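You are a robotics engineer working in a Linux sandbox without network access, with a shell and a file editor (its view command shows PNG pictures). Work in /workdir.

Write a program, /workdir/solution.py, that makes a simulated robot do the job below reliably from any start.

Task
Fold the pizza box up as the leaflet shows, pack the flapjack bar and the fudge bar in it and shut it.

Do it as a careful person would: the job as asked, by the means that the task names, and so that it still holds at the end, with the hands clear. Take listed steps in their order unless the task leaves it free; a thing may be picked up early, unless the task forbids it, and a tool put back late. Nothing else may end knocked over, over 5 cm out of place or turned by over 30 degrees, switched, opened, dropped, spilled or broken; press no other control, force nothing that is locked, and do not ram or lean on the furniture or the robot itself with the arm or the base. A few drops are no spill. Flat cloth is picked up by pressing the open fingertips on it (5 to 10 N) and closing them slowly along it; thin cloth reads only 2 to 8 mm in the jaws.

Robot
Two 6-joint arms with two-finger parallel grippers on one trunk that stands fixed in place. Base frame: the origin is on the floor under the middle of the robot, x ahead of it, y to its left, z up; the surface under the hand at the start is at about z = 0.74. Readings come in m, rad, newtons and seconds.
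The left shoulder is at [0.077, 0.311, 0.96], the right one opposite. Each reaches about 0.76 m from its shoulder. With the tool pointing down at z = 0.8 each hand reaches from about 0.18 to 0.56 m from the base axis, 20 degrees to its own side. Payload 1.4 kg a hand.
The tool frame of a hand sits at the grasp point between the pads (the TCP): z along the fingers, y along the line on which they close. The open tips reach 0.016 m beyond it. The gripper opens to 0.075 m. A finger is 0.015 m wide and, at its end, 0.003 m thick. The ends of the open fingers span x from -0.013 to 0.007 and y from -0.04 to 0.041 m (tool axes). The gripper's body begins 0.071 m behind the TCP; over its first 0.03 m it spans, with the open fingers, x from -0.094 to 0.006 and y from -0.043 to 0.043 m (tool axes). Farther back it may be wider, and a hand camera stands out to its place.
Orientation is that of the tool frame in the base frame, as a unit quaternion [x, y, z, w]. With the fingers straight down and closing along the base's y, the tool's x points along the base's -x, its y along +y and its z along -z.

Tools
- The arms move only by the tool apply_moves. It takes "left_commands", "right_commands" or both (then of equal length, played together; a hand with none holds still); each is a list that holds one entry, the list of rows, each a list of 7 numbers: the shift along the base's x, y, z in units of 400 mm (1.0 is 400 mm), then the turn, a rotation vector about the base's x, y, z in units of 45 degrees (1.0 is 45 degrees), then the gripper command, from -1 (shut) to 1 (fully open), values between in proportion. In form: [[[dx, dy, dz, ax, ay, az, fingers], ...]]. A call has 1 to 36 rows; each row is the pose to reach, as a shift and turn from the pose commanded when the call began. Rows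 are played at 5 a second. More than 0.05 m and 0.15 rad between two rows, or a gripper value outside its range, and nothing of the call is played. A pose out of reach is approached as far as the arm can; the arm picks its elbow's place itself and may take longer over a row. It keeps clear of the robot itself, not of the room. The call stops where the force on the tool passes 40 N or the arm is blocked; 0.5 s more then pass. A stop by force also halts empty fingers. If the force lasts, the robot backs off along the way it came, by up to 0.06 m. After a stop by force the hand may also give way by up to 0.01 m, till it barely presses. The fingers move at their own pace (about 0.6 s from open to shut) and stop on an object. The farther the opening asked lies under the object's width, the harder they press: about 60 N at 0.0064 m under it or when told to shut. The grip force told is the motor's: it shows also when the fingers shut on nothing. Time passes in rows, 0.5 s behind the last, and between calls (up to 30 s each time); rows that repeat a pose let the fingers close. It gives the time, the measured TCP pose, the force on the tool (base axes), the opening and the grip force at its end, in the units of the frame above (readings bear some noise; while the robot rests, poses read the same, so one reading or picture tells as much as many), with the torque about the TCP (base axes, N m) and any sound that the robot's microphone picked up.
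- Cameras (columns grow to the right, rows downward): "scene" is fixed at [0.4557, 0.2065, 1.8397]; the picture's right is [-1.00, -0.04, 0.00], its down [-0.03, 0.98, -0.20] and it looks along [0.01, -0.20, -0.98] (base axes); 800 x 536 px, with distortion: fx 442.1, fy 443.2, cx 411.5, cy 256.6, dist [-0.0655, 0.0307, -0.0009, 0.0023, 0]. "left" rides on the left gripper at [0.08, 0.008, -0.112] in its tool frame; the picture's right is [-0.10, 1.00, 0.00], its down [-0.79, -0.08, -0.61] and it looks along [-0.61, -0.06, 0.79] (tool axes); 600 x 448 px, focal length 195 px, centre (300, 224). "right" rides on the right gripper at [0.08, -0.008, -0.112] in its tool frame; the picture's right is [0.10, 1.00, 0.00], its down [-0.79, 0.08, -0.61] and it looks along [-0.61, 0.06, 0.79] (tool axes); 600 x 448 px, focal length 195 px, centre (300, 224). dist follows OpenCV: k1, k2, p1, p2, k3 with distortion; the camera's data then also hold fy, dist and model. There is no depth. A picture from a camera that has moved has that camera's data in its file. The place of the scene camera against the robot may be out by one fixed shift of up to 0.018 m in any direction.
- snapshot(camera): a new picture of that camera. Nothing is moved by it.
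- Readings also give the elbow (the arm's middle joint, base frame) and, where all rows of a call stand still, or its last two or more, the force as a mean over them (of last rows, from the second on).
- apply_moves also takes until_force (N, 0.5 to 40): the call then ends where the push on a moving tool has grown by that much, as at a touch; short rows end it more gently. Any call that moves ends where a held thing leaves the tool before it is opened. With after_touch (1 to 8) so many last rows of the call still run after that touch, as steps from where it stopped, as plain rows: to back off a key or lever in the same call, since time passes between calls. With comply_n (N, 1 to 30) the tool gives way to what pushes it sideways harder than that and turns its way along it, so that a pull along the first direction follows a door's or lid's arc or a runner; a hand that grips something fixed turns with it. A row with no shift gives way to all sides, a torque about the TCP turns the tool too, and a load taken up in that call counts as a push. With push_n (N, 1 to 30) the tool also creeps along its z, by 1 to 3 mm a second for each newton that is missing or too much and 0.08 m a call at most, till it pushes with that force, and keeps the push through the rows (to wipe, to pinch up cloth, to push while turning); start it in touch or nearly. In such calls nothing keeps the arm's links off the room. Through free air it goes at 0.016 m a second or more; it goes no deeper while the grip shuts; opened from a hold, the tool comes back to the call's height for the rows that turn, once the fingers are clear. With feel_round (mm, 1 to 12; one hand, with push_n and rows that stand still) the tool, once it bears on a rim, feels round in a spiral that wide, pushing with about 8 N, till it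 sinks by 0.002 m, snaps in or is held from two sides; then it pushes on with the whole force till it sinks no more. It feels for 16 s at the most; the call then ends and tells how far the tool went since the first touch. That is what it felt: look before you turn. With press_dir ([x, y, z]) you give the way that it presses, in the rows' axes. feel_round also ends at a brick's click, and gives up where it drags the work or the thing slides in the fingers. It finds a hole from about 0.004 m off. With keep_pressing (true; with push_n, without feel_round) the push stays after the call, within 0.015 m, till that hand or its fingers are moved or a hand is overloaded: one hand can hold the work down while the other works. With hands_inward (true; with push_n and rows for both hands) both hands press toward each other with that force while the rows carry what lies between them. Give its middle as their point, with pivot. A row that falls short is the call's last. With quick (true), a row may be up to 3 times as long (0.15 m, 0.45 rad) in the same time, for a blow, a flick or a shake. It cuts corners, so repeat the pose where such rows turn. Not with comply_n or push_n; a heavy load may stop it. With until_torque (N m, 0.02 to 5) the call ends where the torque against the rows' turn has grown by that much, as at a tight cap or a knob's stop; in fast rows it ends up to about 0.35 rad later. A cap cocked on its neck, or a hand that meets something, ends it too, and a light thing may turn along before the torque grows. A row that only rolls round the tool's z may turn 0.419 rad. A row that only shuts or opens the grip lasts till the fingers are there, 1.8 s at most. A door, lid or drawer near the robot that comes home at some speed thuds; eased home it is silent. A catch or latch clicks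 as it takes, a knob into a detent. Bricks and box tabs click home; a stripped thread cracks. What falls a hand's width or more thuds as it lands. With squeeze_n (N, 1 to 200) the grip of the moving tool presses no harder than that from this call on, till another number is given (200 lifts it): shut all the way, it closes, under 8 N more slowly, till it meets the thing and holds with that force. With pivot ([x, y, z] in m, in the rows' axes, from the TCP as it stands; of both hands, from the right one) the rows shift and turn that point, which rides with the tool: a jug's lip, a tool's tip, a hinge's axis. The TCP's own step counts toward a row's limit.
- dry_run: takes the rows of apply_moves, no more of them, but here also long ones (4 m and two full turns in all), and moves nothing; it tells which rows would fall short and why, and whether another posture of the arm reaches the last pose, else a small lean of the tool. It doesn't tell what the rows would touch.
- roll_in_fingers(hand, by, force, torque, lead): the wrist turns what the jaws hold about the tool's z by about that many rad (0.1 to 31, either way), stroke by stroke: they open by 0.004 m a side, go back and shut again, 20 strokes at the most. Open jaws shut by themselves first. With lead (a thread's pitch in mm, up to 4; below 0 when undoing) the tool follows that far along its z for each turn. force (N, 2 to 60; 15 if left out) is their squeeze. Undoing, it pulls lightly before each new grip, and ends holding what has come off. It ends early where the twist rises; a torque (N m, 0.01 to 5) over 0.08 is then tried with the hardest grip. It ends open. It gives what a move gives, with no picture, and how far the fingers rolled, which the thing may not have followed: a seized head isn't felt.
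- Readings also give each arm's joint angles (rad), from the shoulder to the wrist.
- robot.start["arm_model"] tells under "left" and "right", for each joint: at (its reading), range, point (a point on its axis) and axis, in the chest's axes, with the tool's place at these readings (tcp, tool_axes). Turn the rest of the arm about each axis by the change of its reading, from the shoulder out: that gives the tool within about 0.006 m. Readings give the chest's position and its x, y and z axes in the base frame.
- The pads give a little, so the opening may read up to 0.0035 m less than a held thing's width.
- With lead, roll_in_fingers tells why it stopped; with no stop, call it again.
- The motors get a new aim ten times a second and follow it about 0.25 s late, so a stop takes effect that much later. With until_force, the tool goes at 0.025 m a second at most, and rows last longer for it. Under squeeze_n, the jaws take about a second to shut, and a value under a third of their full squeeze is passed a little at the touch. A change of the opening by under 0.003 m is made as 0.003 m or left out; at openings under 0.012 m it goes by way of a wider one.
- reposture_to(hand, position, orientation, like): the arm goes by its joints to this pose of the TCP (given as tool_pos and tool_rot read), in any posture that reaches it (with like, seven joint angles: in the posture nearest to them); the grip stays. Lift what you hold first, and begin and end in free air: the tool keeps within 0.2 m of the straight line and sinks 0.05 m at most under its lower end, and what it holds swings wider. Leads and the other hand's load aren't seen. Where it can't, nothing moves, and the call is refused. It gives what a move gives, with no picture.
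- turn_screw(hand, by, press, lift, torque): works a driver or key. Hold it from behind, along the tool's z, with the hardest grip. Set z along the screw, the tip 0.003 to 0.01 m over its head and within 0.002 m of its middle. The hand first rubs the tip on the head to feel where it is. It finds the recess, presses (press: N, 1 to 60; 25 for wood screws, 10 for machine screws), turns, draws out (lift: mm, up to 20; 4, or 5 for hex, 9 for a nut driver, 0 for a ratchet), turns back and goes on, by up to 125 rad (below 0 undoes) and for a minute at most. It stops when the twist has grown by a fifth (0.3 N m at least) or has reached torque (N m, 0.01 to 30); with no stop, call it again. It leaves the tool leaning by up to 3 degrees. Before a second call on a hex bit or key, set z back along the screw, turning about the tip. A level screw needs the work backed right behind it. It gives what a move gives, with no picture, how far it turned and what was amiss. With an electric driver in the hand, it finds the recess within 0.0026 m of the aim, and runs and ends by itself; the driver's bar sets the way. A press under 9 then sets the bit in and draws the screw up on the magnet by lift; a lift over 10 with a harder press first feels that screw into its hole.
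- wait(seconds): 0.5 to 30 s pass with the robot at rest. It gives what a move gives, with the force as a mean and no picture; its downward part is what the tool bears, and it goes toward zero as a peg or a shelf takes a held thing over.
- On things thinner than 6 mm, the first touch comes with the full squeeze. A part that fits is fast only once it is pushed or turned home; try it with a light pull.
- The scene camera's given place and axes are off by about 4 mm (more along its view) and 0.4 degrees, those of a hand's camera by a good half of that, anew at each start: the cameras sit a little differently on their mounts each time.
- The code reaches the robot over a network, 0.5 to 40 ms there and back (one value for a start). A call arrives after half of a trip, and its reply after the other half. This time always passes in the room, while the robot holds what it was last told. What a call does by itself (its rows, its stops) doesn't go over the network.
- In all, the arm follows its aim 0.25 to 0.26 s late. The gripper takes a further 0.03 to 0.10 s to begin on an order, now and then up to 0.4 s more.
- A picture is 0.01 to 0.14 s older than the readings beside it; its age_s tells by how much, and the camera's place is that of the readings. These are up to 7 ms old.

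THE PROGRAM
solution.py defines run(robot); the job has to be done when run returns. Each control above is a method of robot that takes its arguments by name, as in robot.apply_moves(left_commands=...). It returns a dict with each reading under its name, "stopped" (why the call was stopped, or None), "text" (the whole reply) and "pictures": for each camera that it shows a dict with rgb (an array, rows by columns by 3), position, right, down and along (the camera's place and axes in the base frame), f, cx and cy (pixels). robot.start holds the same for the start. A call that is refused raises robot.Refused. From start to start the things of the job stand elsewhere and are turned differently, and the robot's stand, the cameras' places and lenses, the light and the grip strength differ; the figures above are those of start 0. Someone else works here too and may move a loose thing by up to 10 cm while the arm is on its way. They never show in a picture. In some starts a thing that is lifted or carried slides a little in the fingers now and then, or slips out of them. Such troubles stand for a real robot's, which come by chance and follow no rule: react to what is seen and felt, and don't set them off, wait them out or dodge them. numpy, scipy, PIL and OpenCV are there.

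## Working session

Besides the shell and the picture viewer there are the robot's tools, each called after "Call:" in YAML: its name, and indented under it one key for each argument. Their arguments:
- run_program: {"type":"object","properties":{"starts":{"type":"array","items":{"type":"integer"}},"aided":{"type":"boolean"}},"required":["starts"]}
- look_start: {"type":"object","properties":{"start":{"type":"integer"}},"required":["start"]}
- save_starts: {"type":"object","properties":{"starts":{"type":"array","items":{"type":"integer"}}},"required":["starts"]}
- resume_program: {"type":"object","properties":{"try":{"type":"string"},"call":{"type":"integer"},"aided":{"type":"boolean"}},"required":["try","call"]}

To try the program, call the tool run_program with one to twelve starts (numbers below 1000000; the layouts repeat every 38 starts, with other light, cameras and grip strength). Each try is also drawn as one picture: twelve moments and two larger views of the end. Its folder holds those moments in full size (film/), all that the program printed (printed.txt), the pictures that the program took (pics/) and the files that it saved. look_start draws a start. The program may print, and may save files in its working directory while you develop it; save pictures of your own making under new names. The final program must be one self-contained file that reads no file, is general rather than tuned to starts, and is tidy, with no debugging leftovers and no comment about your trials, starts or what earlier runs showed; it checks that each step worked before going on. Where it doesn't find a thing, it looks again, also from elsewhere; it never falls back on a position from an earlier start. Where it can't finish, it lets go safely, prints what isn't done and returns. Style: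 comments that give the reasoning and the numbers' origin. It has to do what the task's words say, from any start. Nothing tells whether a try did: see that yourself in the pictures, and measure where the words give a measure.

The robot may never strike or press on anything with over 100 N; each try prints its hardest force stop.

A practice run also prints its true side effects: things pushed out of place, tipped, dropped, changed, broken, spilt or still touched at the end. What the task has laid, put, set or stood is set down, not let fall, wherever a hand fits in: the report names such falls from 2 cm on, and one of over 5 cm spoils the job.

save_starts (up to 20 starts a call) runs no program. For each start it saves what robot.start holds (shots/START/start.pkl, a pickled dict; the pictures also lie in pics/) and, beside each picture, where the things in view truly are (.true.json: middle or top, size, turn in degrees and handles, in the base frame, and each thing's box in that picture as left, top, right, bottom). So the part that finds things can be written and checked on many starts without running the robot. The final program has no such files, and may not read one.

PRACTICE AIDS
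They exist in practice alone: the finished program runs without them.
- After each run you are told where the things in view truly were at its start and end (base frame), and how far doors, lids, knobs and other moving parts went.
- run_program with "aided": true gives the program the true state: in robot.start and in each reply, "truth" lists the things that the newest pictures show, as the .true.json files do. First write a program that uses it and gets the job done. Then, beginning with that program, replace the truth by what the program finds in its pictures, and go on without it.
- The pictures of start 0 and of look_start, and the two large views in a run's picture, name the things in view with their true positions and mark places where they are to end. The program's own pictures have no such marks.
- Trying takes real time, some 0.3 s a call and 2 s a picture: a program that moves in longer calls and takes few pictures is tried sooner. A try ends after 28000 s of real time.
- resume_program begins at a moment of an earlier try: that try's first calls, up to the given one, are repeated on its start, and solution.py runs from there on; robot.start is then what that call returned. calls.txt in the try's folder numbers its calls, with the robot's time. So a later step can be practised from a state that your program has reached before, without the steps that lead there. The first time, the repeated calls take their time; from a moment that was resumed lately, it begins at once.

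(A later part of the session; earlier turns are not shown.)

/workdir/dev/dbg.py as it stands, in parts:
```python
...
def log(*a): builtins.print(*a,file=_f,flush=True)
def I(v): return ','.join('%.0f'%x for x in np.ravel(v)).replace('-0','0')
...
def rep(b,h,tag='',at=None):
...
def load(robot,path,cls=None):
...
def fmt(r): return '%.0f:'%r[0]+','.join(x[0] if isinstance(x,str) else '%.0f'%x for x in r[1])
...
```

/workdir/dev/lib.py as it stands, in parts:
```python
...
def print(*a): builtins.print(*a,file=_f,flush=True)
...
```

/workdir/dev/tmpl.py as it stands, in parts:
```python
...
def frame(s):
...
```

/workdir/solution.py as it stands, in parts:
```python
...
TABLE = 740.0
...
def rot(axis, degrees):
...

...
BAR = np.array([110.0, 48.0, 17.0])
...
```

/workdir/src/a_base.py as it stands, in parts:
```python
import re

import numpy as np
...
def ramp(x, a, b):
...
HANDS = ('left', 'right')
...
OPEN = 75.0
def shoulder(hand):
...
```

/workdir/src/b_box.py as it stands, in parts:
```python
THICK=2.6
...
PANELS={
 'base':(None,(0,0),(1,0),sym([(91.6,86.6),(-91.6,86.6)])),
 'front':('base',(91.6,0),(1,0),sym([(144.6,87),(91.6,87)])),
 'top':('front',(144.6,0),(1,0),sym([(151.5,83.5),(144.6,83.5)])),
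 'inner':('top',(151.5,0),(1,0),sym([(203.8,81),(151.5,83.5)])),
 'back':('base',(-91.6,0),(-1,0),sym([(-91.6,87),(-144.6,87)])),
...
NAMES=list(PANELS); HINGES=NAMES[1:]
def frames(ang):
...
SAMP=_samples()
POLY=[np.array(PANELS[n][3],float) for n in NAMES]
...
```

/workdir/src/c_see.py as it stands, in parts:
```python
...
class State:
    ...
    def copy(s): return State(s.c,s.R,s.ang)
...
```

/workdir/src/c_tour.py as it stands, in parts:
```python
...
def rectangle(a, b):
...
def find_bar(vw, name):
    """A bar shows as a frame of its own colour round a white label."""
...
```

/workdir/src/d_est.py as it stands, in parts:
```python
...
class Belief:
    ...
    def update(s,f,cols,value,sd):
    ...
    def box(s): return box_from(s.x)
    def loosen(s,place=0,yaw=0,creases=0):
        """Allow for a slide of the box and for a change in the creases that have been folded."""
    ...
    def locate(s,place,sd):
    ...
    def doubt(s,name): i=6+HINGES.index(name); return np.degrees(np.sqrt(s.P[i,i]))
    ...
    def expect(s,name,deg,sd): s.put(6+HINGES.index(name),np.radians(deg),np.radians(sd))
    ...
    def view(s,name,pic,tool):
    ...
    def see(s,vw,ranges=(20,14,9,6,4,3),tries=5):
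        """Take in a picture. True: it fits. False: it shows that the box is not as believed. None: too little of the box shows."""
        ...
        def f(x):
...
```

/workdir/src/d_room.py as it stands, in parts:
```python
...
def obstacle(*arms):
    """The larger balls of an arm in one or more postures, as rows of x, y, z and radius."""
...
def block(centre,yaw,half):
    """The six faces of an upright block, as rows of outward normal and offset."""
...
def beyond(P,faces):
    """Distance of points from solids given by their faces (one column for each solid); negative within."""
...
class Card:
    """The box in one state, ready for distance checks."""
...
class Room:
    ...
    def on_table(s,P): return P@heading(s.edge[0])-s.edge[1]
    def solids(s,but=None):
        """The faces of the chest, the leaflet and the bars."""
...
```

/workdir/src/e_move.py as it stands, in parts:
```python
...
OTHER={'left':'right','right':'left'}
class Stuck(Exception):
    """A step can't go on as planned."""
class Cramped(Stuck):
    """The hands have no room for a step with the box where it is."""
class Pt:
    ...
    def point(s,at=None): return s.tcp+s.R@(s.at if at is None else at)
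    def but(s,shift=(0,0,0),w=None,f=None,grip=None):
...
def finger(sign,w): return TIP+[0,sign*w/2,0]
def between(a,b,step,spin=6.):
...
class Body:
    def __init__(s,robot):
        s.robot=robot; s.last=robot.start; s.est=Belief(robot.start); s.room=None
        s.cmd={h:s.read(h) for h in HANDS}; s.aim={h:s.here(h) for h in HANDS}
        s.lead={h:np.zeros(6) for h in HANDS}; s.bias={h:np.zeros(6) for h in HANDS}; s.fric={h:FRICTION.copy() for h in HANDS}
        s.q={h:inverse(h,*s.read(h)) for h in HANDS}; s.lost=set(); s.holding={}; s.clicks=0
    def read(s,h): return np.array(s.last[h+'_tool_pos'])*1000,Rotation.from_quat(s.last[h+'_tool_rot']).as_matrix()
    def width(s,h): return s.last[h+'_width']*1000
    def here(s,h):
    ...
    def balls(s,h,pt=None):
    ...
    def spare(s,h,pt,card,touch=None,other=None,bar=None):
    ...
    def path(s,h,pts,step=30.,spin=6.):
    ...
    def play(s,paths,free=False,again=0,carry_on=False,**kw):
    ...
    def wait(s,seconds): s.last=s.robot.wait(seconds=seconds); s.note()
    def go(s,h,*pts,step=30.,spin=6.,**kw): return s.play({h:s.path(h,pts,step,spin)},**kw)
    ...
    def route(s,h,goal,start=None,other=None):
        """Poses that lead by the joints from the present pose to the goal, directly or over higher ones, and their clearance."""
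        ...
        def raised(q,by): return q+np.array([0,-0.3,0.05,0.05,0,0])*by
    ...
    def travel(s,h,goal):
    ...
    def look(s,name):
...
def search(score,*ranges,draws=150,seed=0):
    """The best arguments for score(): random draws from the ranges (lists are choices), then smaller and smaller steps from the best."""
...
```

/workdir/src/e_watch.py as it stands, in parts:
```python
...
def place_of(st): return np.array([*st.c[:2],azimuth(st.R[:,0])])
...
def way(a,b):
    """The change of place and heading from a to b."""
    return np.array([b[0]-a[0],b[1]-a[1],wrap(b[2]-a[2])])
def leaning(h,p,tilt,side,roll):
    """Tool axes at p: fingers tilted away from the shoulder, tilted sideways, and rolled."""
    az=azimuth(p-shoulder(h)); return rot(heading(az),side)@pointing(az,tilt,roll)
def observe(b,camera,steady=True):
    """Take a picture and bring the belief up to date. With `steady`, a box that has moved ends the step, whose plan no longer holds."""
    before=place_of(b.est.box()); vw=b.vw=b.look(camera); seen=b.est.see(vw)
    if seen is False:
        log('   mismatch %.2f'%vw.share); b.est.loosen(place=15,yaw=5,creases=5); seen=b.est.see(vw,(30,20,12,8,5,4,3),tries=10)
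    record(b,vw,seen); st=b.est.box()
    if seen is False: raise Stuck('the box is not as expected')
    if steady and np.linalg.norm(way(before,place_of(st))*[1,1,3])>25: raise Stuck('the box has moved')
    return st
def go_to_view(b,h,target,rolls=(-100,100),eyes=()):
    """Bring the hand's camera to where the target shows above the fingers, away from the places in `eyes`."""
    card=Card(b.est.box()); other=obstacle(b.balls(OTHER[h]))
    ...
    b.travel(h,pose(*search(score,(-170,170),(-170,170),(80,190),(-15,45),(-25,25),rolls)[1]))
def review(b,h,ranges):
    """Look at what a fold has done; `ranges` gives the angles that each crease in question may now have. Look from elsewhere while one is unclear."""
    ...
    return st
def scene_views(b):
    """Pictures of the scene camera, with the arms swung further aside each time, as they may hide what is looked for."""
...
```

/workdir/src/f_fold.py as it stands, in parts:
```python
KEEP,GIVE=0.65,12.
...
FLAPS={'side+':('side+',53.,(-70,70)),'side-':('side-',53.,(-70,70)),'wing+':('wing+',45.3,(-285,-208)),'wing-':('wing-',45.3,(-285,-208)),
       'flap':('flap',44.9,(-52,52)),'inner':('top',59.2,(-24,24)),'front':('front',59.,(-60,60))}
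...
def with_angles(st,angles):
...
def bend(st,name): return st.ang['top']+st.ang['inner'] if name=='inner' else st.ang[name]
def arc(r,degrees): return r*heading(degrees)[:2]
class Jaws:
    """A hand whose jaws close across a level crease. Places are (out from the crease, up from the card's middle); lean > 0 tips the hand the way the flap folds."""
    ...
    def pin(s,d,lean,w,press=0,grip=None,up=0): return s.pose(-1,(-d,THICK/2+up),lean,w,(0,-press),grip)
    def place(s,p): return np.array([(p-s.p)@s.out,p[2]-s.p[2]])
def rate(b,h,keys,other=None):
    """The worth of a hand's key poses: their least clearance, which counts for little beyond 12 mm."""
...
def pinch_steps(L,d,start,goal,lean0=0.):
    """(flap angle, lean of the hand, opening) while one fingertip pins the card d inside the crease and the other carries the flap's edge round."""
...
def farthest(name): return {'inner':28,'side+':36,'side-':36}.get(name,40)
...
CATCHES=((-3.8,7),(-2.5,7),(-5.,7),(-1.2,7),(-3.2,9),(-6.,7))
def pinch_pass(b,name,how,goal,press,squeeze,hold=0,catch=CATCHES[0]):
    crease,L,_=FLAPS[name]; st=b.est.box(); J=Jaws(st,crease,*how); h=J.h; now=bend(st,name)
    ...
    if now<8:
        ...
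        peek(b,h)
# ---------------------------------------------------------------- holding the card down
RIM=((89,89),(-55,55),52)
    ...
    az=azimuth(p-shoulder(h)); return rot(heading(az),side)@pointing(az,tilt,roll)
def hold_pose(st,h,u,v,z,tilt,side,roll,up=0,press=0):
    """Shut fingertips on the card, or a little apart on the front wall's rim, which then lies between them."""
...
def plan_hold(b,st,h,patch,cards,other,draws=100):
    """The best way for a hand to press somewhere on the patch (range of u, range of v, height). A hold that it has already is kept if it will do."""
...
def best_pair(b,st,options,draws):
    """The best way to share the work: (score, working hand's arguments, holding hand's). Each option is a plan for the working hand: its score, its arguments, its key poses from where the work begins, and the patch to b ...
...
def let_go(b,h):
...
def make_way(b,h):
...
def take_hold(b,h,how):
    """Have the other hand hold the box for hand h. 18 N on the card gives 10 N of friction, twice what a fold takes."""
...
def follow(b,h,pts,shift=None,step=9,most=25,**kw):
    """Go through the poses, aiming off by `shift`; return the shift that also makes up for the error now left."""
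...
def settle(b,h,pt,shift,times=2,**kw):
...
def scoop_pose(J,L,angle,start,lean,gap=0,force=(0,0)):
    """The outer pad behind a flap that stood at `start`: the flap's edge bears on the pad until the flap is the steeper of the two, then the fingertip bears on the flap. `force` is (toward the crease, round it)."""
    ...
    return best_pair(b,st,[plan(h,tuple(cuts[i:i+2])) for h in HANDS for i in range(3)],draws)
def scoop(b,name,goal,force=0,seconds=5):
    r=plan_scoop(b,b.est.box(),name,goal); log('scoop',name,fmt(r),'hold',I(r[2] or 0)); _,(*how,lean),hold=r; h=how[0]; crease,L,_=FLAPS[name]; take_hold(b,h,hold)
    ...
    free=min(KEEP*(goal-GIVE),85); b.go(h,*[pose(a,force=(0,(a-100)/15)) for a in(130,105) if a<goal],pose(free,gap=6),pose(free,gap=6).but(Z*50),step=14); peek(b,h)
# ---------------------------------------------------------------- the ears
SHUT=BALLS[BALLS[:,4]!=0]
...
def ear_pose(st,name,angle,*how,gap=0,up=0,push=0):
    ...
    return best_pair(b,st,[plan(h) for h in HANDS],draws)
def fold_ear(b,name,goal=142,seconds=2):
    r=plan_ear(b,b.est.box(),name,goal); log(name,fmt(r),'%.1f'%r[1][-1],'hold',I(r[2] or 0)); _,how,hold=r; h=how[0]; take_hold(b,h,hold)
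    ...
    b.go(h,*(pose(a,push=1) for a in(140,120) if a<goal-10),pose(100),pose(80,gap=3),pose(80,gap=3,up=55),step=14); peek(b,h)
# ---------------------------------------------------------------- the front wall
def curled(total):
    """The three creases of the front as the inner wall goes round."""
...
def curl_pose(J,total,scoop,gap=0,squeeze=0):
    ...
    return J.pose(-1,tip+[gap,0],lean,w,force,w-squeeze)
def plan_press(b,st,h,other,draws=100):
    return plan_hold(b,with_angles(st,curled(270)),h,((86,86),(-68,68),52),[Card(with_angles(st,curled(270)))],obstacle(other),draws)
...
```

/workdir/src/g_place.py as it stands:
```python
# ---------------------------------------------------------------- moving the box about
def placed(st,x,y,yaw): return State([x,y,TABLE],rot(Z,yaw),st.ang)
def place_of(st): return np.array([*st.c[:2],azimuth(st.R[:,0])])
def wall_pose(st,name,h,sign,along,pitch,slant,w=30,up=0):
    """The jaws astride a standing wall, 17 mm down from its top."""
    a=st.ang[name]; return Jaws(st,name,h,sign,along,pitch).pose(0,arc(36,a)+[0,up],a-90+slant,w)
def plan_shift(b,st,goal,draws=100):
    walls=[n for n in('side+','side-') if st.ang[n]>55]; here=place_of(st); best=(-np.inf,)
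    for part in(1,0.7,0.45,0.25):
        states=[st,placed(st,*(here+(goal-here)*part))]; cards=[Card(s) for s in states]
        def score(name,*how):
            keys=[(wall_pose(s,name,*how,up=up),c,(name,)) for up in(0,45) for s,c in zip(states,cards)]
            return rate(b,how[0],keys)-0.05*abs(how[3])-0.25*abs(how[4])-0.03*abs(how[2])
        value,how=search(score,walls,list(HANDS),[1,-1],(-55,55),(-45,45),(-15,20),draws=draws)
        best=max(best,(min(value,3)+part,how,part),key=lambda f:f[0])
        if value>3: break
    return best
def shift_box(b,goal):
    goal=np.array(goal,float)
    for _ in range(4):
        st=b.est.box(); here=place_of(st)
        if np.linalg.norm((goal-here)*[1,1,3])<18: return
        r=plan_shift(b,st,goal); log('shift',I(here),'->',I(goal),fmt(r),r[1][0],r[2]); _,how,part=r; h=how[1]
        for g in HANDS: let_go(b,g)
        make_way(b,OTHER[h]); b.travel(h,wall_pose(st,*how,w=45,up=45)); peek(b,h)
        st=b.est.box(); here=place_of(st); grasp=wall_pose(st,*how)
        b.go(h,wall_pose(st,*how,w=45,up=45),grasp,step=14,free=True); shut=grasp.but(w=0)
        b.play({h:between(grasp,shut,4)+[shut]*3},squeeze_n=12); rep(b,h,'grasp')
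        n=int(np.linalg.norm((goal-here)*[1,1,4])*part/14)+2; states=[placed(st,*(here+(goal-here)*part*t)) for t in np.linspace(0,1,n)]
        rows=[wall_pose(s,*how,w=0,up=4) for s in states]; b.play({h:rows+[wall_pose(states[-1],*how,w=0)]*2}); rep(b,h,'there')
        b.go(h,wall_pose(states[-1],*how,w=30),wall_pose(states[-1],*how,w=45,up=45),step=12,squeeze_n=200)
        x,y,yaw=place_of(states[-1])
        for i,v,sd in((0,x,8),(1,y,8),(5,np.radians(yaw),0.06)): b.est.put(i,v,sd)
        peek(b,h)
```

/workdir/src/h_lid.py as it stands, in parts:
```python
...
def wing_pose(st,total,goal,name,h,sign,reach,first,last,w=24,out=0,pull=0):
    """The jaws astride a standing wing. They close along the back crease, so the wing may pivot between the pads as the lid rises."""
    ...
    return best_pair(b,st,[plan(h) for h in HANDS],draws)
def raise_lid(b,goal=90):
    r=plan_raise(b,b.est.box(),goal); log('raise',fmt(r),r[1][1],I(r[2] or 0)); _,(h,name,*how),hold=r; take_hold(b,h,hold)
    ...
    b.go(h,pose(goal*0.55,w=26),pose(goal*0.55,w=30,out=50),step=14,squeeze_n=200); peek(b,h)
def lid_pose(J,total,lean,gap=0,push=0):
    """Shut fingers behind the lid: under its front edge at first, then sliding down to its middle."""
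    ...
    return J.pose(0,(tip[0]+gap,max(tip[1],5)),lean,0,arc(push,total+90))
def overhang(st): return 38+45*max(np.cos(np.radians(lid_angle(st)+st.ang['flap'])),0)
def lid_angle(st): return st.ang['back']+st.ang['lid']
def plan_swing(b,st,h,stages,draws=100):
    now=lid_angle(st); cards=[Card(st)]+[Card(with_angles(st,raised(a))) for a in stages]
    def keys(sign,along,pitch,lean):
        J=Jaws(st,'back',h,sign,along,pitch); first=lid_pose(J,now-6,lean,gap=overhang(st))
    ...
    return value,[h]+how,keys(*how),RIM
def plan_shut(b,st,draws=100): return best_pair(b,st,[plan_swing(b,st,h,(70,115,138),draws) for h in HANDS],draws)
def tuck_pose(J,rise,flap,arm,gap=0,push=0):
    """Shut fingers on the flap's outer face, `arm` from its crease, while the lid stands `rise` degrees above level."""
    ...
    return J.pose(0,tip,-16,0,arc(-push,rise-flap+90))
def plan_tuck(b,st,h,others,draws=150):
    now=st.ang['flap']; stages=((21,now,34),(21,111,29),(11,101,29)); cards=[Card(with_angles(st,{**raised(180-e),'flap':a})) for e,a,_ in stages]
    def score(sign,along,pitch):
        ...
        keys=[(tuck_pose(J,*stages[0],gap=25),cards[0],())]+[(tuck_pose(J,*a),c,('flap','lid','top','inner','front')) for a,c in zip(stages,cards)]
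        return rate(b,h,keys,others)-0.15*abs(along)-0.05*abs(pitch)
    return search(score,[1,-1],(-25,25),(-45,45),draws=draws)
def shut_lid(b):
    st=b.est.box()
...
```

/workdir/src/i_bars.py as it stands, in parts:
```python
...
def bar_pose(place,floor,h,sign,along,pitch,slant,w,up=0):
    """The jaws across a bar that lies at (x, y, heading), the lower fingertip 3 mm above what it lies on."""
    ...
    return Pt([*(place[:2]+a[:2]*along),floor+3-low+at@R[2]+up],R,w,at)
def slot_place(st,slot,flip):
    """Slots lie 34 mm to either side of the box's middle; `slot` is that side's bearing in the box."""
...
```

```bash
cd /workdir; python3 - <<'E'
import re
def sub(path,old_start,old_end,new):
    s=open(path).read(); i=s.index(old_start); j=s.index(old_end,i) if old_end else len(s)
    open(path,'w').write(s[:i]+new+s[j:])
F='src/f_fold.py'
sub(F,'def pinch_pass(','# ---------------------------------------------------------------- holding the card down','''def rest_angle(farthest): return KEEP*(farthest-GIVE)
def pinch_pass(b,name,how,goal,squeeze,hold,catch):
    """Fold the flap toward `goal` once and let it go. Returns how far it can have gone."""
    crease,L,_=FLAPS[name]; st=b.est.box(); J=Jaws(st,crease,*how); h=J.h; now=max(bend(st,name),0); press=21
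    lean0=catch[0]+2*ramp(now,2,8); d=min(OPEN-catch[1]-L*np.cos(np.radians(now)),farthest(name)); S=pinch_steps(L,d,now,goal,lean0); w0=min(S[0,2]+14,OPEN)
    high=L*np.sin(np.radians(now))+12; above=J.pin(d,lean0,w0,up=high)
    if np.linalg.norm(b.aim[h].point(above.at)-above.point())>60 or np.trace(b.aim[h].R.T@above.R)<2.8: b.travel(h,J.pin(d,lean0,w0,up=high+20))
    b.go(h,above,step=15,free=True,squeeze_n=200)
    off=(above.point()-b.here(h).point(above.at))*[1,1,0]
    rows=b.path(h,[J.pin(d,lean0,w0,up=-3).but(off*0.7)],step=12); rows+=rows[-1:]+between(rows[-1],J.pin(d,lean0,w0,press,up=-3),12); rows+=rows[-1:]
    rows+=between(rows[-1],J.pin(d,lean0,S[0,2],press,S[0,2]-20,up=-3),2.7); rows+=rows[-1:]*3
    caught=True; lean=lean0
    if now<8:
        b.play({h:rows},again=2,squeeze_n=squeeze); rows=[]; rep(b,h,'catch'); caught=b.width(h)>S[0,2]-11 and b.last[h+'_finger_force']>5
        if caught: d=b.width(h)+1-L; S=pinch_steps(L,d,now,goal,lean0)
    if caught:
        t=np.r_[0,np.cumsum(np.maximum(abs(np.diff(S[:,1]))/np.where(S[1:,1]<8,3.5,6),abs(np.diff(S[:,2]))/4))+1e-6]
        for k in np.linspace(0,t[-1],int(t[-1])+2)[1:]:
            th,lean,w=(np.interp(k,t,S[:,i]) for i in range(3)); rows.append(J.pin(d,lean,w,press,max(w-20+12*ramp(th,100,135),0),up=-3-lean/12))
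        b.play({h:rows},again=2,carry_on=S[-1,0]>100,squeeze_n=squeeze); rep(b,h,'d%.0f %s'%(d,I(S[-1])))
        if b.last[h+'_finger_force']>3 or S[-1,0]>100: b.wait(hold)
    high=max(high,L*np.sin(np.radians(min(rest_angle(S[-1,0]+20),90)))+14)
    b.go(h,J.pin(d,lean,OPEN,press*0.5),J.pin(d,lean*0.6,OPEN,3),J.pin(d,0,OPEN,up=high),step=15,spin=8,squeeze_n=200,again=1,carry_on=True)
    return S[-1,0]+25 if caught else 25
def fold_flap(b,name,how,least,most=145):
    """Pinch the flap up, further each time, until it rests at `least` degrees."""
    h=how[0]; let_go(b,h); make_way(b,OTHER[h])
    b.travel(h,Jaws(b.est.box(),FLAPS[name][0],*how).pin(15,0,OPEN,up=30+40*(name=='inner' or bend(b.est.box(),name)>15))); st=observe(b,h)
    for _ in range(4):
        now=bend(st,name)
        if now>=least: return
        goal,squeeze,hold=(50,11,1) if now<3 else (70,10,2) if now<20 else (145,11,6)
        high=max(rest_angle(pinch_pass(b,name,how,min(goal,most),squeeze,hold,CATCHES[b.tries['catch '+name]%6])),now+5); b.tries['catch '+name]+=now<3
        if name=='inner': top=0.2*(now+high); b.est.expect('top',top,2); st=review(b,h,{name:(now-4-top,high-top)})
        else: st=review(b,h,{name:(now-4,high)})
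''')
sub(F,'def leaning(','def hold_pose','')
sub(F,'def scoop(b','# ---------------------------------------------------------------- the ears','''def scoop(b,name,plan,goal,force=0,seconds=5):
    """Push a flap that stands ajar round to `goal` and keep it there, while the other hand holds the box."""
    _,(*how,lean),hold=plan; h=how[0]; crease,L,_=FLAPS[name]; take_hold(b,h,hold)
    st=b.est.box(); now=st.ang[name]; b.travel(h,scoop_pose(Jaws(st,crease,*how),L,now,now,lean,gap=9).but(Z*45))
    st=observe(b,h); J=Jaws(st,crease,*how); begin=now=max(st.ang[name],0); free=min(goal,130)
    def pose(a,**k): return scoop_pose(J,L,a,now,lean,**k)
    def pushing(a): return pose(a,force=(np.interp(a,[25,60],[2,0]),np.interp(a,[0,90,150],[1,2.5,4])*min(0.3+(a-now)/40,1)))
    shift=follow(b,h,[pose(now,gap=9)],step=14)
    for end in([85] if begin<70<95<free else [])+[free]:
        rows=[pushing(a) for a in np.linspace(begin,end,int(abs(end-begin)/8)+2)]; shift=follow(b,h,rows,shift*0.7,most=12); begin=end; rep(b,h,'at%d'%end)
    if goal>free:
        rows=[pushing(a) for a in np.linspace(free,goal,4)[1:]]
        if force: b.go(h,*(pt.but(shift*[1,1,0],f=(-0.3*J.out-Z)*force*k/3) for k,pt in enumerate(rows,1)),step=6,again=1)
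        else: settle(b,h,rows[-1],follow(b,h,rows,shift*0.7,step=6,most=12),most=14)
    b.wait(seconds); rep(b,h,'held')
    back=min(max(rest_angle(goal),now),85); b.go(h,*[pose(a,force=(0,(a-100)/15)) for a in(130,105) if a<goal],pose(back,gap=6),pose(back,gap=6).but(Z*50),step=14,again=1,carry_on=True)
    ears=[n for n in HINGES if PANELS[n][0]==name]
    review(b,h,{name:(max(now-5,20),105),**{n:(-45,5) if st.ang[n]<30 and force else (st.ang[n]-6,st.ang[n]+6) for n in ears}})
''')
sub(F,'def fold_ear(b','# ---------------------------------------------------------------- the front wall','''def fold_ear(b,name,plan,goal,seconds):
    """Sweep an ear round to `goal` with shut fingers, while the other hand holds the box."""
    _,how,hold=plan; h=how[0]; side=PANELS[name][0]; take_hold(b,h,hold)
    st=b.est.box(); b.travel(h,ear_pose(st,name,st.ang[name],*how,gap=9,up=55)); st=observe(b,h); start=st.ang[name]
    def pose(a,**k): return ear_pose(st,name,a,*how,**k)
    rows=b.path(h,[pose(start,gap=9,up=55),pose(start,gap=9),pose(start)],step=14)
    rows+=[pose(a,push=0.5+1.5*a/140,up=np.interp(a,[0,70,140],[0,6,-5])) for a in np.linspace(start,goal,int((goal-start)/10)+2)[1:]]
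    shift=follow(b,h,rows,step=15,most=12); rep(b,h,'swept'); settle(b,h,rows[-1],shift,most=12); b.wait(seconds); rep(b,h,'held')
    b.go(h,*(pose(a,push=1) for a in(140,120) if a<goal-10),pose(100),pose(80,gap=3),pose(80,gap=3,up=55),step=14,again=1,carry_on=True)
    sides={side:(st.ang[side]-13,st.ang[side]+3)} if b.clicks<2 else {}
    review(b,h,{name:(max(start-5,50),110),**sides},{name:(start-5,max(start+5,55)),**sides})
''')
sub(F,'def plan_press(b',None,'''ROLLED={'front':90,'top':80,'inner':100,'side+':89,'side-':89,'fear+':90,'fear-':90}
def about(angles,spread): return {n:(a-spread,a+spread) for n,a in angles.items()}
def plan_press(b,st,h,other,draws=100):
    st=with_angles(st,ROLLED); return plan_hold(b,st,h,((86,86),(-68,68),52),[Card(st)],obstacle(other),draws)
def wedged(st): return st.ang['front']>75 and st.ang['front']+bend(st,'inner')>215
def plan_roll(b,st,draws=100):
    touch=('front','top','inner','fear+','fear-'); now=min(st.ang['front']+bend(st,'inner'),215); stages=[a for a in(110,165,215,270) if a>now]
    cards=[Card(st)]+[Card(with_angles(st,curled(a))) for a in stages]
    def keys(h,sign,along,pitch,scoop):
        J=Jaws(st,'front',h,sign,along,pitch); first=roll_start(J,st,scoop)
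        return [(first.but(Z*50),cards[0],()),(first,cards[0],touch)]+[(curl_pose(J,a,scoop),c,touch) for a,c in zip(stages,cards[1:])]
    def plan(h,span):
        score,how=search(lambda *x:rate(b,h,keys(h,*x))-0.1*abs(x[2])-0.1*(x[3]+40),[1,-1],span,(-40,40),(-40,-22),draws=draws*2//3)
        if score>-15: score=min(score,plan_press(b,st,OTHER[h],b.balls(h,keys(h,*how)[-1][0]),draws//2)[0]+3)
        return score,[h]+how,keys(h,*how),((-42,10),(-65,65),0)
    return best_pair(b,st,[plan(h,span) for h in HANDS for span in((-45,-20),(20,45))],draws)
def roll_start(J,st,scoop):
    """Where the fingers begin: before the inner wall's edge, or astride the wall if an earlier go has left it standing."""
    if st.ang['front']<30: return curl_pose(J,st.ang['front']+bend(st,'inner'),scoop,gap=18).but(f=(0,0,0))
    if wedged(st): return J.pose(1,(14,45),-10,68)
    return curl_pose(J,118,scoop,gap=18).but(f=(0,0,0))
def roll_over(b,plan):
    """Carry the inner wall's edge up, over the ears and down, then seat its tabs."""
    _,(*how,scoop),hold=plan; h=how[0]; take_hold(b,h,hold)
    st=b.est.box(); b.travel(h,roll_start(Jaws(st,'front',*how),st,scoop).but(Z*50)); st=observe(b,h)
    J=Jaws(st,'front',*how); last=min(st.ang['front']+bend(st,'inner'),118); b.clicks=0
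    shift=follow(b,h,[roll_start(J,st,scoop)],step=14)
    for a in() if wedged(st) else(80,115,148,180,205):
        if a>last: shift=follow(b,h,[curl_pose(J,t,scoop) for t in np.linspace(last,a,6)[1:]],shift*0.7,step=8 if a<100 else 3,most=12,squeeze_n=20); rep(b,h,str(a)); last=a
    shift=shift*[1,1,0]
    b.go(h,*(J.pose(1,(1.3,z),lean,w,(-2,-7)).but(shift) for w,z,lean in((32,36,-10),(25,26,-5),(20,18,0))),step=3,again=3,carry_on=True,squeeze_n=20); rep(b,h,'down')
    seat_tabs(b,h,J,shift)
def seat_tabs(b,h,J,shift):
    """Squeeze the double wall until the tabs are over their slots, and have the other hand press them in."""
    pt=J.pose(1,(1.3,16),0,9).but(shift/2,grip=0); b.go(h,*[pt]*6,again=2,carry_on=True,squeeze_n=55); rep(b,h,'hard')
    middle=J.place(b.here(h).point(J.tip))[0]; g=OTHER[h]; clamp=J.pose(0,(middle,10),0,9,(0,-8)); walled=5<b.width(h)<16
    for n,a in ROLLED.items(): b.est.expect(n,a,2)
    try:
        if walled:
            b.go(h,clamp,clamp,clamp,again=1,carry_on=True,squeeze_n=200); rep(b,h,'eased')
            let_go(b,g); value,how=plan_press(b,b.est.box(),g,b.balls(h),200); log('press %.0f'%value,I(how))
            b.est.loosen(place=5,yaw=1.5); b.travel(g,hold_pose(b.est.box(),g,*how,up=35)); st=observe(b,g,steady=False)
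            for u in(86,88.5,83.5):
                over=hold_pose(st,g,u,*how[1:],up=7); shift=settle(b,g,over,follow(b,g,[over],step=14,most=10),most=10)*[1,1,0]
                for f in(15,30):
                    pt=hold_pose(st,g,u,*how[1:],press=f).but(shift); b.go(g,pt,pt,pt,again=1); rep(b,g,str(f))
                b.wait(1.5)
                if b.clicks<2: b.go(h,*[clamp.but(w=14)]*3,again=1,carry_on=True); rep(b,h,'loose')
                if b.clicks>=2: break
                b.go(h,*[clamp]*3); b.go(g,over)
            b.go(g,over,over.but(Z*45))
    finally:
        b.go(h,J.pose(0,(middle,16),0,26),J.pose(0,(middle,85),0,30),step=14,again=2,carry_on=True,squeeze_n=200)
    if b.clicks>=2: review(b,h,about(ROLLED,1)); return
    loose={n:(72,92) for n in ROLLED if n[-1] in'+-'}
    review(b,h,*({**loose,**about(dict(zip(('front','top','inner'),a)),spread)} for a,spread in(((89,78,100),5),((86,60,88),10),((50,40,55),14),((25,25,35),14))))
''')
W='src/e_watch.py'
sub(W,'def observe(','def go_to_view','''def observe(b,camera,steady=True,options=({},)):
    """Take a picture and bring the belief up to date. Each option gives the ranges that some creases may now have; the one that fits best is taken.
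    With `steady`, a box that has moved ends the step, whose plan no longer holds."""
    before=place_of(b.est.box()); vw=b.vw=b.look(camera); prior=b.est; found=[]
    for wide in(False,True):
        for ranges in options:
            est=copy.deepcopy(prior)
            for name,(low,high) in ranges.items(): est.expect(name,(low+high)/2,(high-low)/4.5+1)
            if wide: est.loosen(place=15,yaw=5,creases=5)
            seen=est.see(vw,(30,20,12,8,5,4,3),tries=8) if wide else est.see(vw)
            found.append((vw.score if seen else -1e6*(1+(seen is False))-len(found),seen,est))
            if seen and vw.share>0.8 and vw.miss<0.12*vw.count: break
        _,seen,b.est=max(found,key=lambda f:f[0])
        if seen is not False: break
    record(b,vw,seen); st=b.est.box()
    if seen is False: raise Lost('the box is not as expected')
    if steady and np.linalg.norm(way(before,place_of(st))*[1,1,3])>25: raise Stuck('the box has moved')
    return st
''')
sub(W,'def review(','def scene_views','''def review(b,h,*options):
    """Look at what a step has done, and from elsewhere while a crease is unclear. The options are those of observe()."""
    b.est.loosen(place=6,yaw=2,creases=1.5); eyes=[]; st=observe(b,h,False,options)
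    for _ in range(3):
        unsure=[n for n in options[0] if b.est.doubt(n)>4 and n!='top']
        if not unsure: break
        R,t=st.frames()[unsure[0]]; eyes.append(b.vw.p)
        go_to_view(b,h,t+R[:,:2]@POLY[NAMES.index(unsure[0])].mean(0),eyes=eyes); st=observe(b,h,False)
    return st
''')
s=open('src/e_move.py').read()
s=s.replace('''class Cramped(Stuck):
    """The hands have no room for a step with the box where it is."""''','''class Lost(Stuck):
    """The box isn't where or as it was believed to be."""''').replace("s.holding={}; s.clicks=0","s.holding={}; s.clicks=0\n        s.tries=Counter(); s.packed={}")
open('src/e_move.py','w').write(s)
s=open('src/a_base.py').read().replace('import re\n','import copy\nimport re\nfrom collections import Counter, namedtuple\n'); open('src/a_base.py','w').write(s)
E
python3 - <<'E'
import pickle,numpy as np
M={}
for k in (0,1): M.update(pickle.load(open(f'/workdir/dev/map{k}.pkl','rb')))
print(len(M))
E
```

```text
80
```

```bash
cd /workdir; python3 - <<'E'
def sub(path,old_start,old_end,new):
    s=open(path).read(); i=s.index(old_start); j=s.index(old_end,i) if old_end else len(s)
    open(path,'w').write(s[:i]+new+s[j:])
def rp(path,*pairs):
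    s=open(path).read()
    for a,b in pairs:
        assert a in s,a
        s=s.replace(a,b)
    open(path,'w').write(s)
rp('src/f_fold.py',(",118); b.clicks=0",",118); heard=b.clicks"),("seat_tabs(b,h,J,shift)\ndef seat_tabs(b,h,J,shift)","seat_tabs(b,h,J,shift,max(heard+1,2))\n    if b.clicks>=heard+2: b.locked=True; review(b,h,about(ROLLED,1)); return\n    loose={n:(72,92) for n in ROLLED if n[-1] in'+-'}\n    st=review(b,h,*({**loose,**about(dict(zip(('front','top','inner'),a)),spread)} for a,spread in(((89,78,100),5),((86,60,88),10),((50,40,55),14),((25,25,35),14))))\n    b.locked=b.clicks>=2 and st.ang['front']+bend(st,'inner')>258\ndef seat_tabs(b,h,J,shift,clicks)"),
 ("if b.clicks<2: b.go(h,*[clamp.but","if b.clicks<clicks: b.go(h,*[clamp.but"),("if b.clicks>=2: break","if b.clicks>=clicks: break"),("+3)} if b.clicks<2 else {}","+3)} if not b.locked else {}"))
sub('src/f_fold.py',"    if b.clicks>=2: review(b,h,about(ROLLED,1)); return",None,'')
rp('src/e_move.py',("s.packed={}","s.packed={}; s.locked=False"))
open('src/g_place.py','w').write('''# ---------------------------------------------------------------- moving the box about
SIDES=('side+','side-')
def wall_pose(st,name,h,sign,along,pitch,slant,w=30,up=0):
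    """The jaws astride a standing wall, 17 mm down from its top."""
    a=st.ang[name]; return Jaws(st,name,h,sign,along,pitch).pose(0,arc(36,a)+[0,up],a-90+slant,w)
def handles(st): return [n for n in SIDES if st.ang[n]>50]
def plan_shift(b,st,goal,draws=100):
    """The best grip on a side wall for the way to the goal, or for as much of it as one grip can do."""
    here=place_of(st); best=(-np.inf,)
    for part in(1,0.7,0.45,0.25):
        states=[st,placed(st,here+way(here,goal)*part)]; cards=[Card(s) for s in states]
        def score(name,*how):
            keys=[(wall_pose(s,name,*how,up=up),c,(name,)) for up in(0,45) for s,c in zip(states,cards)]
            return rate(b,how[0],keys)-0.05*abs(how[3])-0.25*abs(how[4])-0.03*abs(how[2])
        value,how=search(score,handles(st),list(HANDS),[1,-1],(-55,55),(-45,45),(-15,20),draws=2*draws)
        best=max(best,(min(value,3)+part,how,part),key=lambda f:f[0])
        if value>3: break
    return best
def shift_box(b,goal):
    """Slide the box to the goal by a side wall."""
    for _ in range(4):
        st=b.est.box()
        if np.linalg.norm(way(place_of(st),goal)*[1,1,3])<20: return
        value,how,part=plan_shift(b,st,goal); h=how[1]; log('shift',I(place_of(st)),'->',I(goal),fmt((value,how)),how[0],part)
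        if value<-8: raise Stuck('no hand can take the box by a wall')
        let_go(b,h); make_way(b,OTHER[h]); b.travel(h,wall_pose(st,*how,w=45,up=45))
        st=observe(b,h); here=place_of(st); change=way(here,goal)*part; grasp=wall_pose(st,*how); shut=grasp.but(w=0)
        b.go(h,wall_pose(st,*how,w=45,up=45),grasp,step=14,free=True); b.play({h:between(grasp,shut,4)+[shut]*3},squeeze_n=12); rep(b,h,'grasp')
        states=[placed(st,here+change*t) for t in np.linspace(0,1,int(np.linalg.norm(change*[1,1,4])/14)+2)]
        arrived=b.play({h:[wall_pose(s,*how,w=0,up=4) for s in states]+[wall_pose(states[-1],*how,w=0)]*2}); rep(b,h,'there')
        end=states[-1] if arrived else min(states,key=lambda s:np.linalg.norm(wall_pose(s,*how).tcp-b.here(h).tcp))
        b.go(h,wall_pose(end,*how,w=30),wall_pose(end,*how,w=45,up=45),step=12,squeeze_n=200,again=1,carry_on=True)
        b.est.locate(place_of(end),7); review(b,h,{})
def rim_points(st):
    """Points along all edges of the card, in the box's own frame."""
    F=frames(st.ang); return np.array([F[NAMES[int(i)]][1]+F[NAMES[int(i)]][0][:,:2]@(u,v) for i,u,v,_,_ in SAMP[::4]])
def elbow_room(b,points,place):
    """How far (mm) the card at this place keeps from the chest, the leaflet and the bars, and from hanging over the table's edge by more than 35 mm."""
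    P=points@rot(Z,place[2]).T+[*place[:2],TABLE]; solid=beyond(P,b.room.solids()).min(0)
    return min((solid-[10,20,10,10][:len(solid)]).min(),b.room.on_table(P).min()+35)
def find_place(b,st,step,now):
    """A place to which the box can be slid and where the step has more room than `now`. The likeliest places are tried first."""
    here=place_of(st); points=rim_points(st); tight=min(elbow_room(b,points,here)-2,0); best=(now+3,None); tried=[]
    for place in PLACES[np.argsort(step.unease(PLACES)+0.01*np.linalg.norm((PLACES-here)*[1,1,2],axis=1))]:
        if any(np.linalg.norm((place-p)*[1,1,2.5])<38 for p in tried+[here]) or elbow_room(b,points,place)<0: continue
        if any(elbow_room(b,points,here+way(here,place)*t)<tight for t in(0.5,0.25,0.75,0.12,0.37,0.62,0.87)): continue
        tried.append(place); best=max(best,(step.plan(b,placed(st,place),70)[0],place),key=lambda f:f[0])
        if best[0]>=step.good+(len(tried)<4) and best[1] is not None or len(tried)>=16: break
    log('  places',len(tried),'best %.0f'%best[0])
    return best[1]
PLACES=np.stack(np.meshgrid(np.arange(320,581,15.),np.arange(-230,71,15.),np.arange(15,126,7.5)),-1).reshape(-1,3)
''')
H='src/h_lid.py'
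sub(H,'def raise_lid','def lid_pose','''def raise_lid(b,plan,goal):
    """Crease the back wall: lift the lid by a wing, keep it up, and let it back until the crease is slack."""
    _,(h,name,*how),hold=plan; take_hold(b,h,hold)
    def pose(a,**k): return wing_pose(st,a,goal,name,h,*how,**k)
    st=b.est.box(); b.travel(h,pose(0,w=36,out=50)); st=observe(b,h)
    shift=follow(b,h,[pose(0,w=36,out=25)],step=14); shift=follow(b,h,[pose(0,w=30)],shift*0.8,step=10); shut=pose(0,w=0).but(shift*0.5)
    b.go(h,shut,shut,shut,shut,step=3,squeeze_n=8); rep(b,h,'grasp'); last=0
    for a in np.linspace(0,goal,5)[1:]:
        if b.width(h)<1.2: break
        shift=follow(b,h,[pose(t,w=0,pull=4) for t in np.linspace(last,a,6)[1:]],shift*0.7,step=14,most=14); last=a; rep(b,h,'%.0f'%a)
    else: b.wait(5)
    b.go(h,*(pose(a,w=0,pull=2) for a in np.linspace(last,last*0.55,10)[1:]),step=16,again=1,carry_on=True); rep(b,h,'back')
    b.go(h,pose(last*0.55,w=26),pose(last*0.55,w=30,out=50),step=14,squeeze_n=200,again=1,carry_on=True)
    review(b,h,{'back':(5,45),'lid':(-5,5)},{'back':(-2,8),name:(40,100)})
''')
sub(H,'def overhang','def lid_angle','''def overhang(st):
    """How far outside the lid the fingers must come down: beyond the flap, and beyond a back wall that leans out."""
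    back,total=np.radians([st.ang['back'],min(lid_angle(st),90)])
    return 38+45*max(np.cos(np.radians(lid_angle(st)+st.ang['flap'])),0)+53*max(np.cos(back)-np.cos(total),0)
''')
rp(H,("now=lid_angle(st); cards=[Card(st)]+","now=min(lid_angle(st),140); stages=[a for a in(70,115,138) if a>now-6]; cards=[Card(st)]+"),("def plan_swing(b,st,h,stages,draws=100)","def plan_swing(b,st,h,draws=100)"),("plan_swing(b,st,h,(70,115,138),draws)","plan_swing(b,st,h,draws)"),("def plan_tuck(b,st,h,others,","def plan_tuck(b,st,h,other,"),("rate(b,h,keys,others)","rate(b,h,keys,other)"))
sub(H,'def shut_lid',None,'''def shut_lid(b,plan):
    """Swing the lid over with one hand, turn its flap down with the other, and press it home."""
    _,(*how,lean),hold=plan; h=how[0]; g=OTHER[h]; take_hold(b,h,hold)
    st=b.est.box(); b.travel(h,lid_pose(Jaws(st,'back',*how),min(lid_angle(st),140)-6,lean,gap=overhang(st)).but(Z*65))
    st=observe(b,h); K=Jaws(st,'back',*how); now=min(lid_angle(st),140)-6
    def pose(a,**k): return lid_pose(K,a,lean,**k)
    shift=follow(b,h,[pose(now,gap=overhang(st))],step=14); shift=follow(b,h,[pose(now)],shift*0.7,step=10); rep(b,h,'under')
    for a in(40,70,115,138,159):
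        if a>150: b.holding.pop(g); pt=b.aim[g].but(f=(0,0,0)); b.go(g,pt,pt.but(st.R@[15,0,10]),pt.but(st.R@[60,0,40]),step=20)
        if a>now: shift=follow(b,h,[pose(t,push=1) for t in np.linspace(now,a,int((a-now)/5)+2)[1:]],shift*0.7,step=14 if a<150 else 7,most=10); now=a; rep(b,h,str(a))
    for n,a in raised(159).items(): b.est.expect(n,a,3)
    b.est.loosen(place=4,yaw=1.5,creases=1.5); ends=[{'back':(40,92),'lid':(15,75),'flap':(25,75)},{'back':(84,92),'lid':(70,86),'flap':(20,100)},{'back':(5,50),'lid':(-5,20)}]
    try: tuck_flap(b,g,lambda a,push:pose(a,push=push).but(shift)); ends.insert(0,{'back':(86,91),'lid':(87,95),'flap':(86,92)})
    except Stuck as why: log('tuck:',why); b.go(h,*(pose(a) for a in range(150,100,-10)),step=14)
    b.go(h,b.aim[h].but(Z*3,f=(0,0,0)),b.aim[h].but(Z*75,f=(0,0,0)),step=10); b.wait(5); review(b,h,*ends)
def tuck_flap(b,g,lid):
    """While the other hand keeps the lid 21 degrees open, push the flap upright; then both go down until the front wall has it."""
    h=OTHER[g]; st=b.est.box(); value,how=plan_tuck(b,st,g,obstacle(b.balls(h),b.balls(h,lid(170,0)))); log('tuck',fmt((value,how)))
    b.travel(g,tuck_pose(Jaws(st,'front',g,*how),21,st.ang['flap'],34,gap=30))
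    st=observe(b,g,steady=False); J=Jaws(st,'front',g,*how); rise=180-lid_angle(st); now=st.ang['flap']
    pt=tuck_pose(J,rise,now,34,gap=6); shift=settle(b,g,pt,follow(b,g,[pt],step=12)); rep(b,g,'on')
    def pose(t): return tuck_pose(J,rise,now+(rise+90-now)*t,34-5*t,gap=-3*t,push=0.5+3.5*t)
    for t in(0.5,1):
        shift=follow(b,g,[pose(k) for k in np.linspace(t-0.5,t,4)],shift*0.8,step=5,most=10); rep(b,g,str(t))
    shift=settle(b,g,pose(1),shift,most=12); rep(b,g,'set'); steps=np.linspace(rise,11,6)[1:]
    b.play({g:[tuck_pose(J,e,e+90,29,gap=-3,push=4).but(shift) for e in steps],h:[lid(180-e,2) for e in steps]},again=1); rep(b,g,'in'); rep(b,h,'in')
    b.go(h,lid(174,3),step=3); rep(b,h,'deeper')
    b.go(g,tuck_pose(J,11,101,29,gap=6).but(Z*3),tuck_pose(J,11,101,29,gap=40).but(Z*40),step=10)
    pt=lid(180,9); b.go(h,pt,pt,pt,step=3,again=1); rep(b,h,'home'); b.wait(4); b.go(h,lid(178,0),step=10)
''')
sub('src/i_bars.py','def slot_place',None,'''def in_box(st,place):
    """A place in the room as seen in the box's frame."""
    return np.array([*((np.array([*place[:2],0])-st.c)@st.R)[:2],place[2]-place_of(st)[2]])
def in_room(st,spot): return np.array([*(st.c+st.R@[*spot[:2],0])[:2],spot[2]+place_of(st)[2]])
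def bar_rim(place,wider=0):
    """Points round a bar's outline at the table's height."""
    corners=np.array(rectangle(BAR[0],BAR[1]+2*wider)[0]); P=np.linspace(corners,np.roll(corners,1,0),5).reshape(-1,2)
    return np.c_[P,0*P[:,0]]@rot(Z,place[2]).T+[*place[:2],TABLE]
def to_walls(spot):
    """The least distance from a bar in the box to a wall; the rolled front takes 10 mm off the floor."""
    P=bar_rim(spot); return min(82-P[:,0].max(),87+P[:,0].min(),85-abs(P[:,1]).max())
def free_slots(b):
    """Places for a bar, side by side with the other one, with 12 mm between them for a finger. 34 mm off the middle leaves as much room to the wall."""
    def free(spot): return all(beyond(bar_rim(spot,12),block([*p[:2],TABLE],p[2],BAR/2)).min()>0 for p in b.packed.values())
    slots=([(*arc(off,a)-[2,0],a+90) for off in(34,39,44)] for a in(0,90,180,270))
    return [spot for row in slots for spot in list(filter(free,row))[:1]]
def plan_bar(b,st,name,draws=100):
    card=Card(st); lies=np.array(b.room.bars[name],float); slots=free_slots(b); floor=TABLE+THICK
    def score(h,slot,flip,*how):
        goal=in_room(st,slot)+[0,0,flip]; m=np.inf
        for pt,touch in((bar_pose(lies,TABLE,h,*how,OPEN),('base','lid','back')),(bar_pose(goal,floor,h,*how,60),('base',)),(bar_pose(goal,floor,h,*how,60,up=75),()),(bar_pose(lies,TABLE,h,*how,OPEN,up=40),())):
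            m=min(m,b.spare(h,pt,card,touch,bar=name))
            if m<-15: break
        return min(m,8)-0.04*abs(how[2])-0.3*abs(how[3])-0.15*abs(how[1])
    return max((search(score,[h],slots,[0,180],[1,-1],(-25,25),(-60,60),(-12,12),draws=2*draws) for h in HANDS),key=lambda f:f[0])
def note_bar(b,name,place):
    """Book a bar as packed if it lies well inside the box and leaves room for the other one."""
    spot=in_box(b.est.box(),place); b.room.bars.pop(name,None); b.packed[name]=spot
    if to_walls(spot)<5 or len(b.packed)<2 and not free_slots(b): del b.packed[name]; b.room.bars[name]=place
def seek_bar(b,name):
    """Look for a bar with the scene camera, then with a hand's camera where it was last."""
    for g in HANDS: make_way(b,g)
    def views():
        yield from scene_views(b)
        for place in filter(np.any,[b.room.bars.get(name,0),place_of(b.est.box())]):
            h=min(HANDS,key=lambda h:abs(shoulder(h)[1]-place[1])); go_to_view(b,h,np.array([*place[:2],TABLE])); yield b.look(h); make_way(b,h)
    for vw in views():
        score,*place=find_bar(vw,name); log('seek',name,'%.2f'%score,I(place))
        if score>0.42: return note_bar(b,name,place)
    raise Stuck('the %s bar was not found'%name)
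def pack_bar(b,name,plan):
    """Take a bar across its width with 5 N, which leaves no dent, and set it down in the box."""
    h,slot,flip,*how=plan[1]; let_go(b,h); make_way(b,OTHER[h]); lies=np.array(b.room.bars[name],float)
    def pick(w,**k): return bar_pose(lies,TABLE,h,*how,w,**k)
    def put(w,**k): return bar_pose(in_room(b.est.box(),slot)+[0,0,flip],TABLE+THICK,h,*how,w,**k)
    def held(): return abs(b.width(h)-BAR[1])<7
    def carry(*pts,step=14): return b.go(h,*(pt.but(grip=30) for pt in pts),step=step) and held()
    b.travel(h,pick(OPEN,up=60)); score,*place=find_bar(b.look(h),name); log('bar %.2f'%score,I(place),I(lies))
    if score<0.42: return seek_bar(b,name)
    change=way(lies,place); change[2]=(change[2]+90)%180-90; b.room.bars[name]=lies=lies+change
    if np.linalg.norm(change*[1,1,2])>25: return
    shift=follow(b,h,[pick(OPEN,up=25)],step=14); follow(b,h,[pick(OPEN)],shift*0.8,step=10); rep(b,h,'down')
    b.go(h,pick(54),step=5); b.go(h,*[pick(48).but(grip=30)]*6,squeeze_n=5); rep(b,h,'grip'); del b.room.bars[name]
    if not held(): b.go(h,pick(OPEN),step=12,squeeze_n=200)
    elif carry(pick(48,up=100)) and carry(*b.route(h,put(48,up=100))[1],step=30):
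        b.est.see(b.look(h)); rep(b,h,'over')
        if carry(put(48,up=75),put(48,up=12),put(48,up=-3),put(48,up=-3),step=10) or b.here(h).tcp[2]<TABLE+35:
            rep(b,h,'set'); b.go(h,put(60),put(60),step=12,squeeze_n=200)
    if b.aim[h].grip<40 and held(): carry(pick(48,up=100),pick(48,up=-3),pick(48,up=-3)); b.go(h,pick(60),pick(60),step=12,squeeze_n=200)
    b.go(h,b.aim[h].but(Z*max(TABLE+95-b.aim[h].point()[2],0),w=60),step=12,squeeze_n=200,again=1,carry_on=True); b.room.bars[name]=lies
    vw=b.look(h); b.est.see(vw); score,*place=find_bar(b.est.view(h,vw.pic,vw.tool),name); log('bar %.2f'%score,I(in_box(b.est.box(),place)),I(slot))
    if score>0.42: note_bar(b,name,place)
    else: seek_bar(b,name)
''')
E
cat dev/map0.log | wc -l
```

```text
45
```

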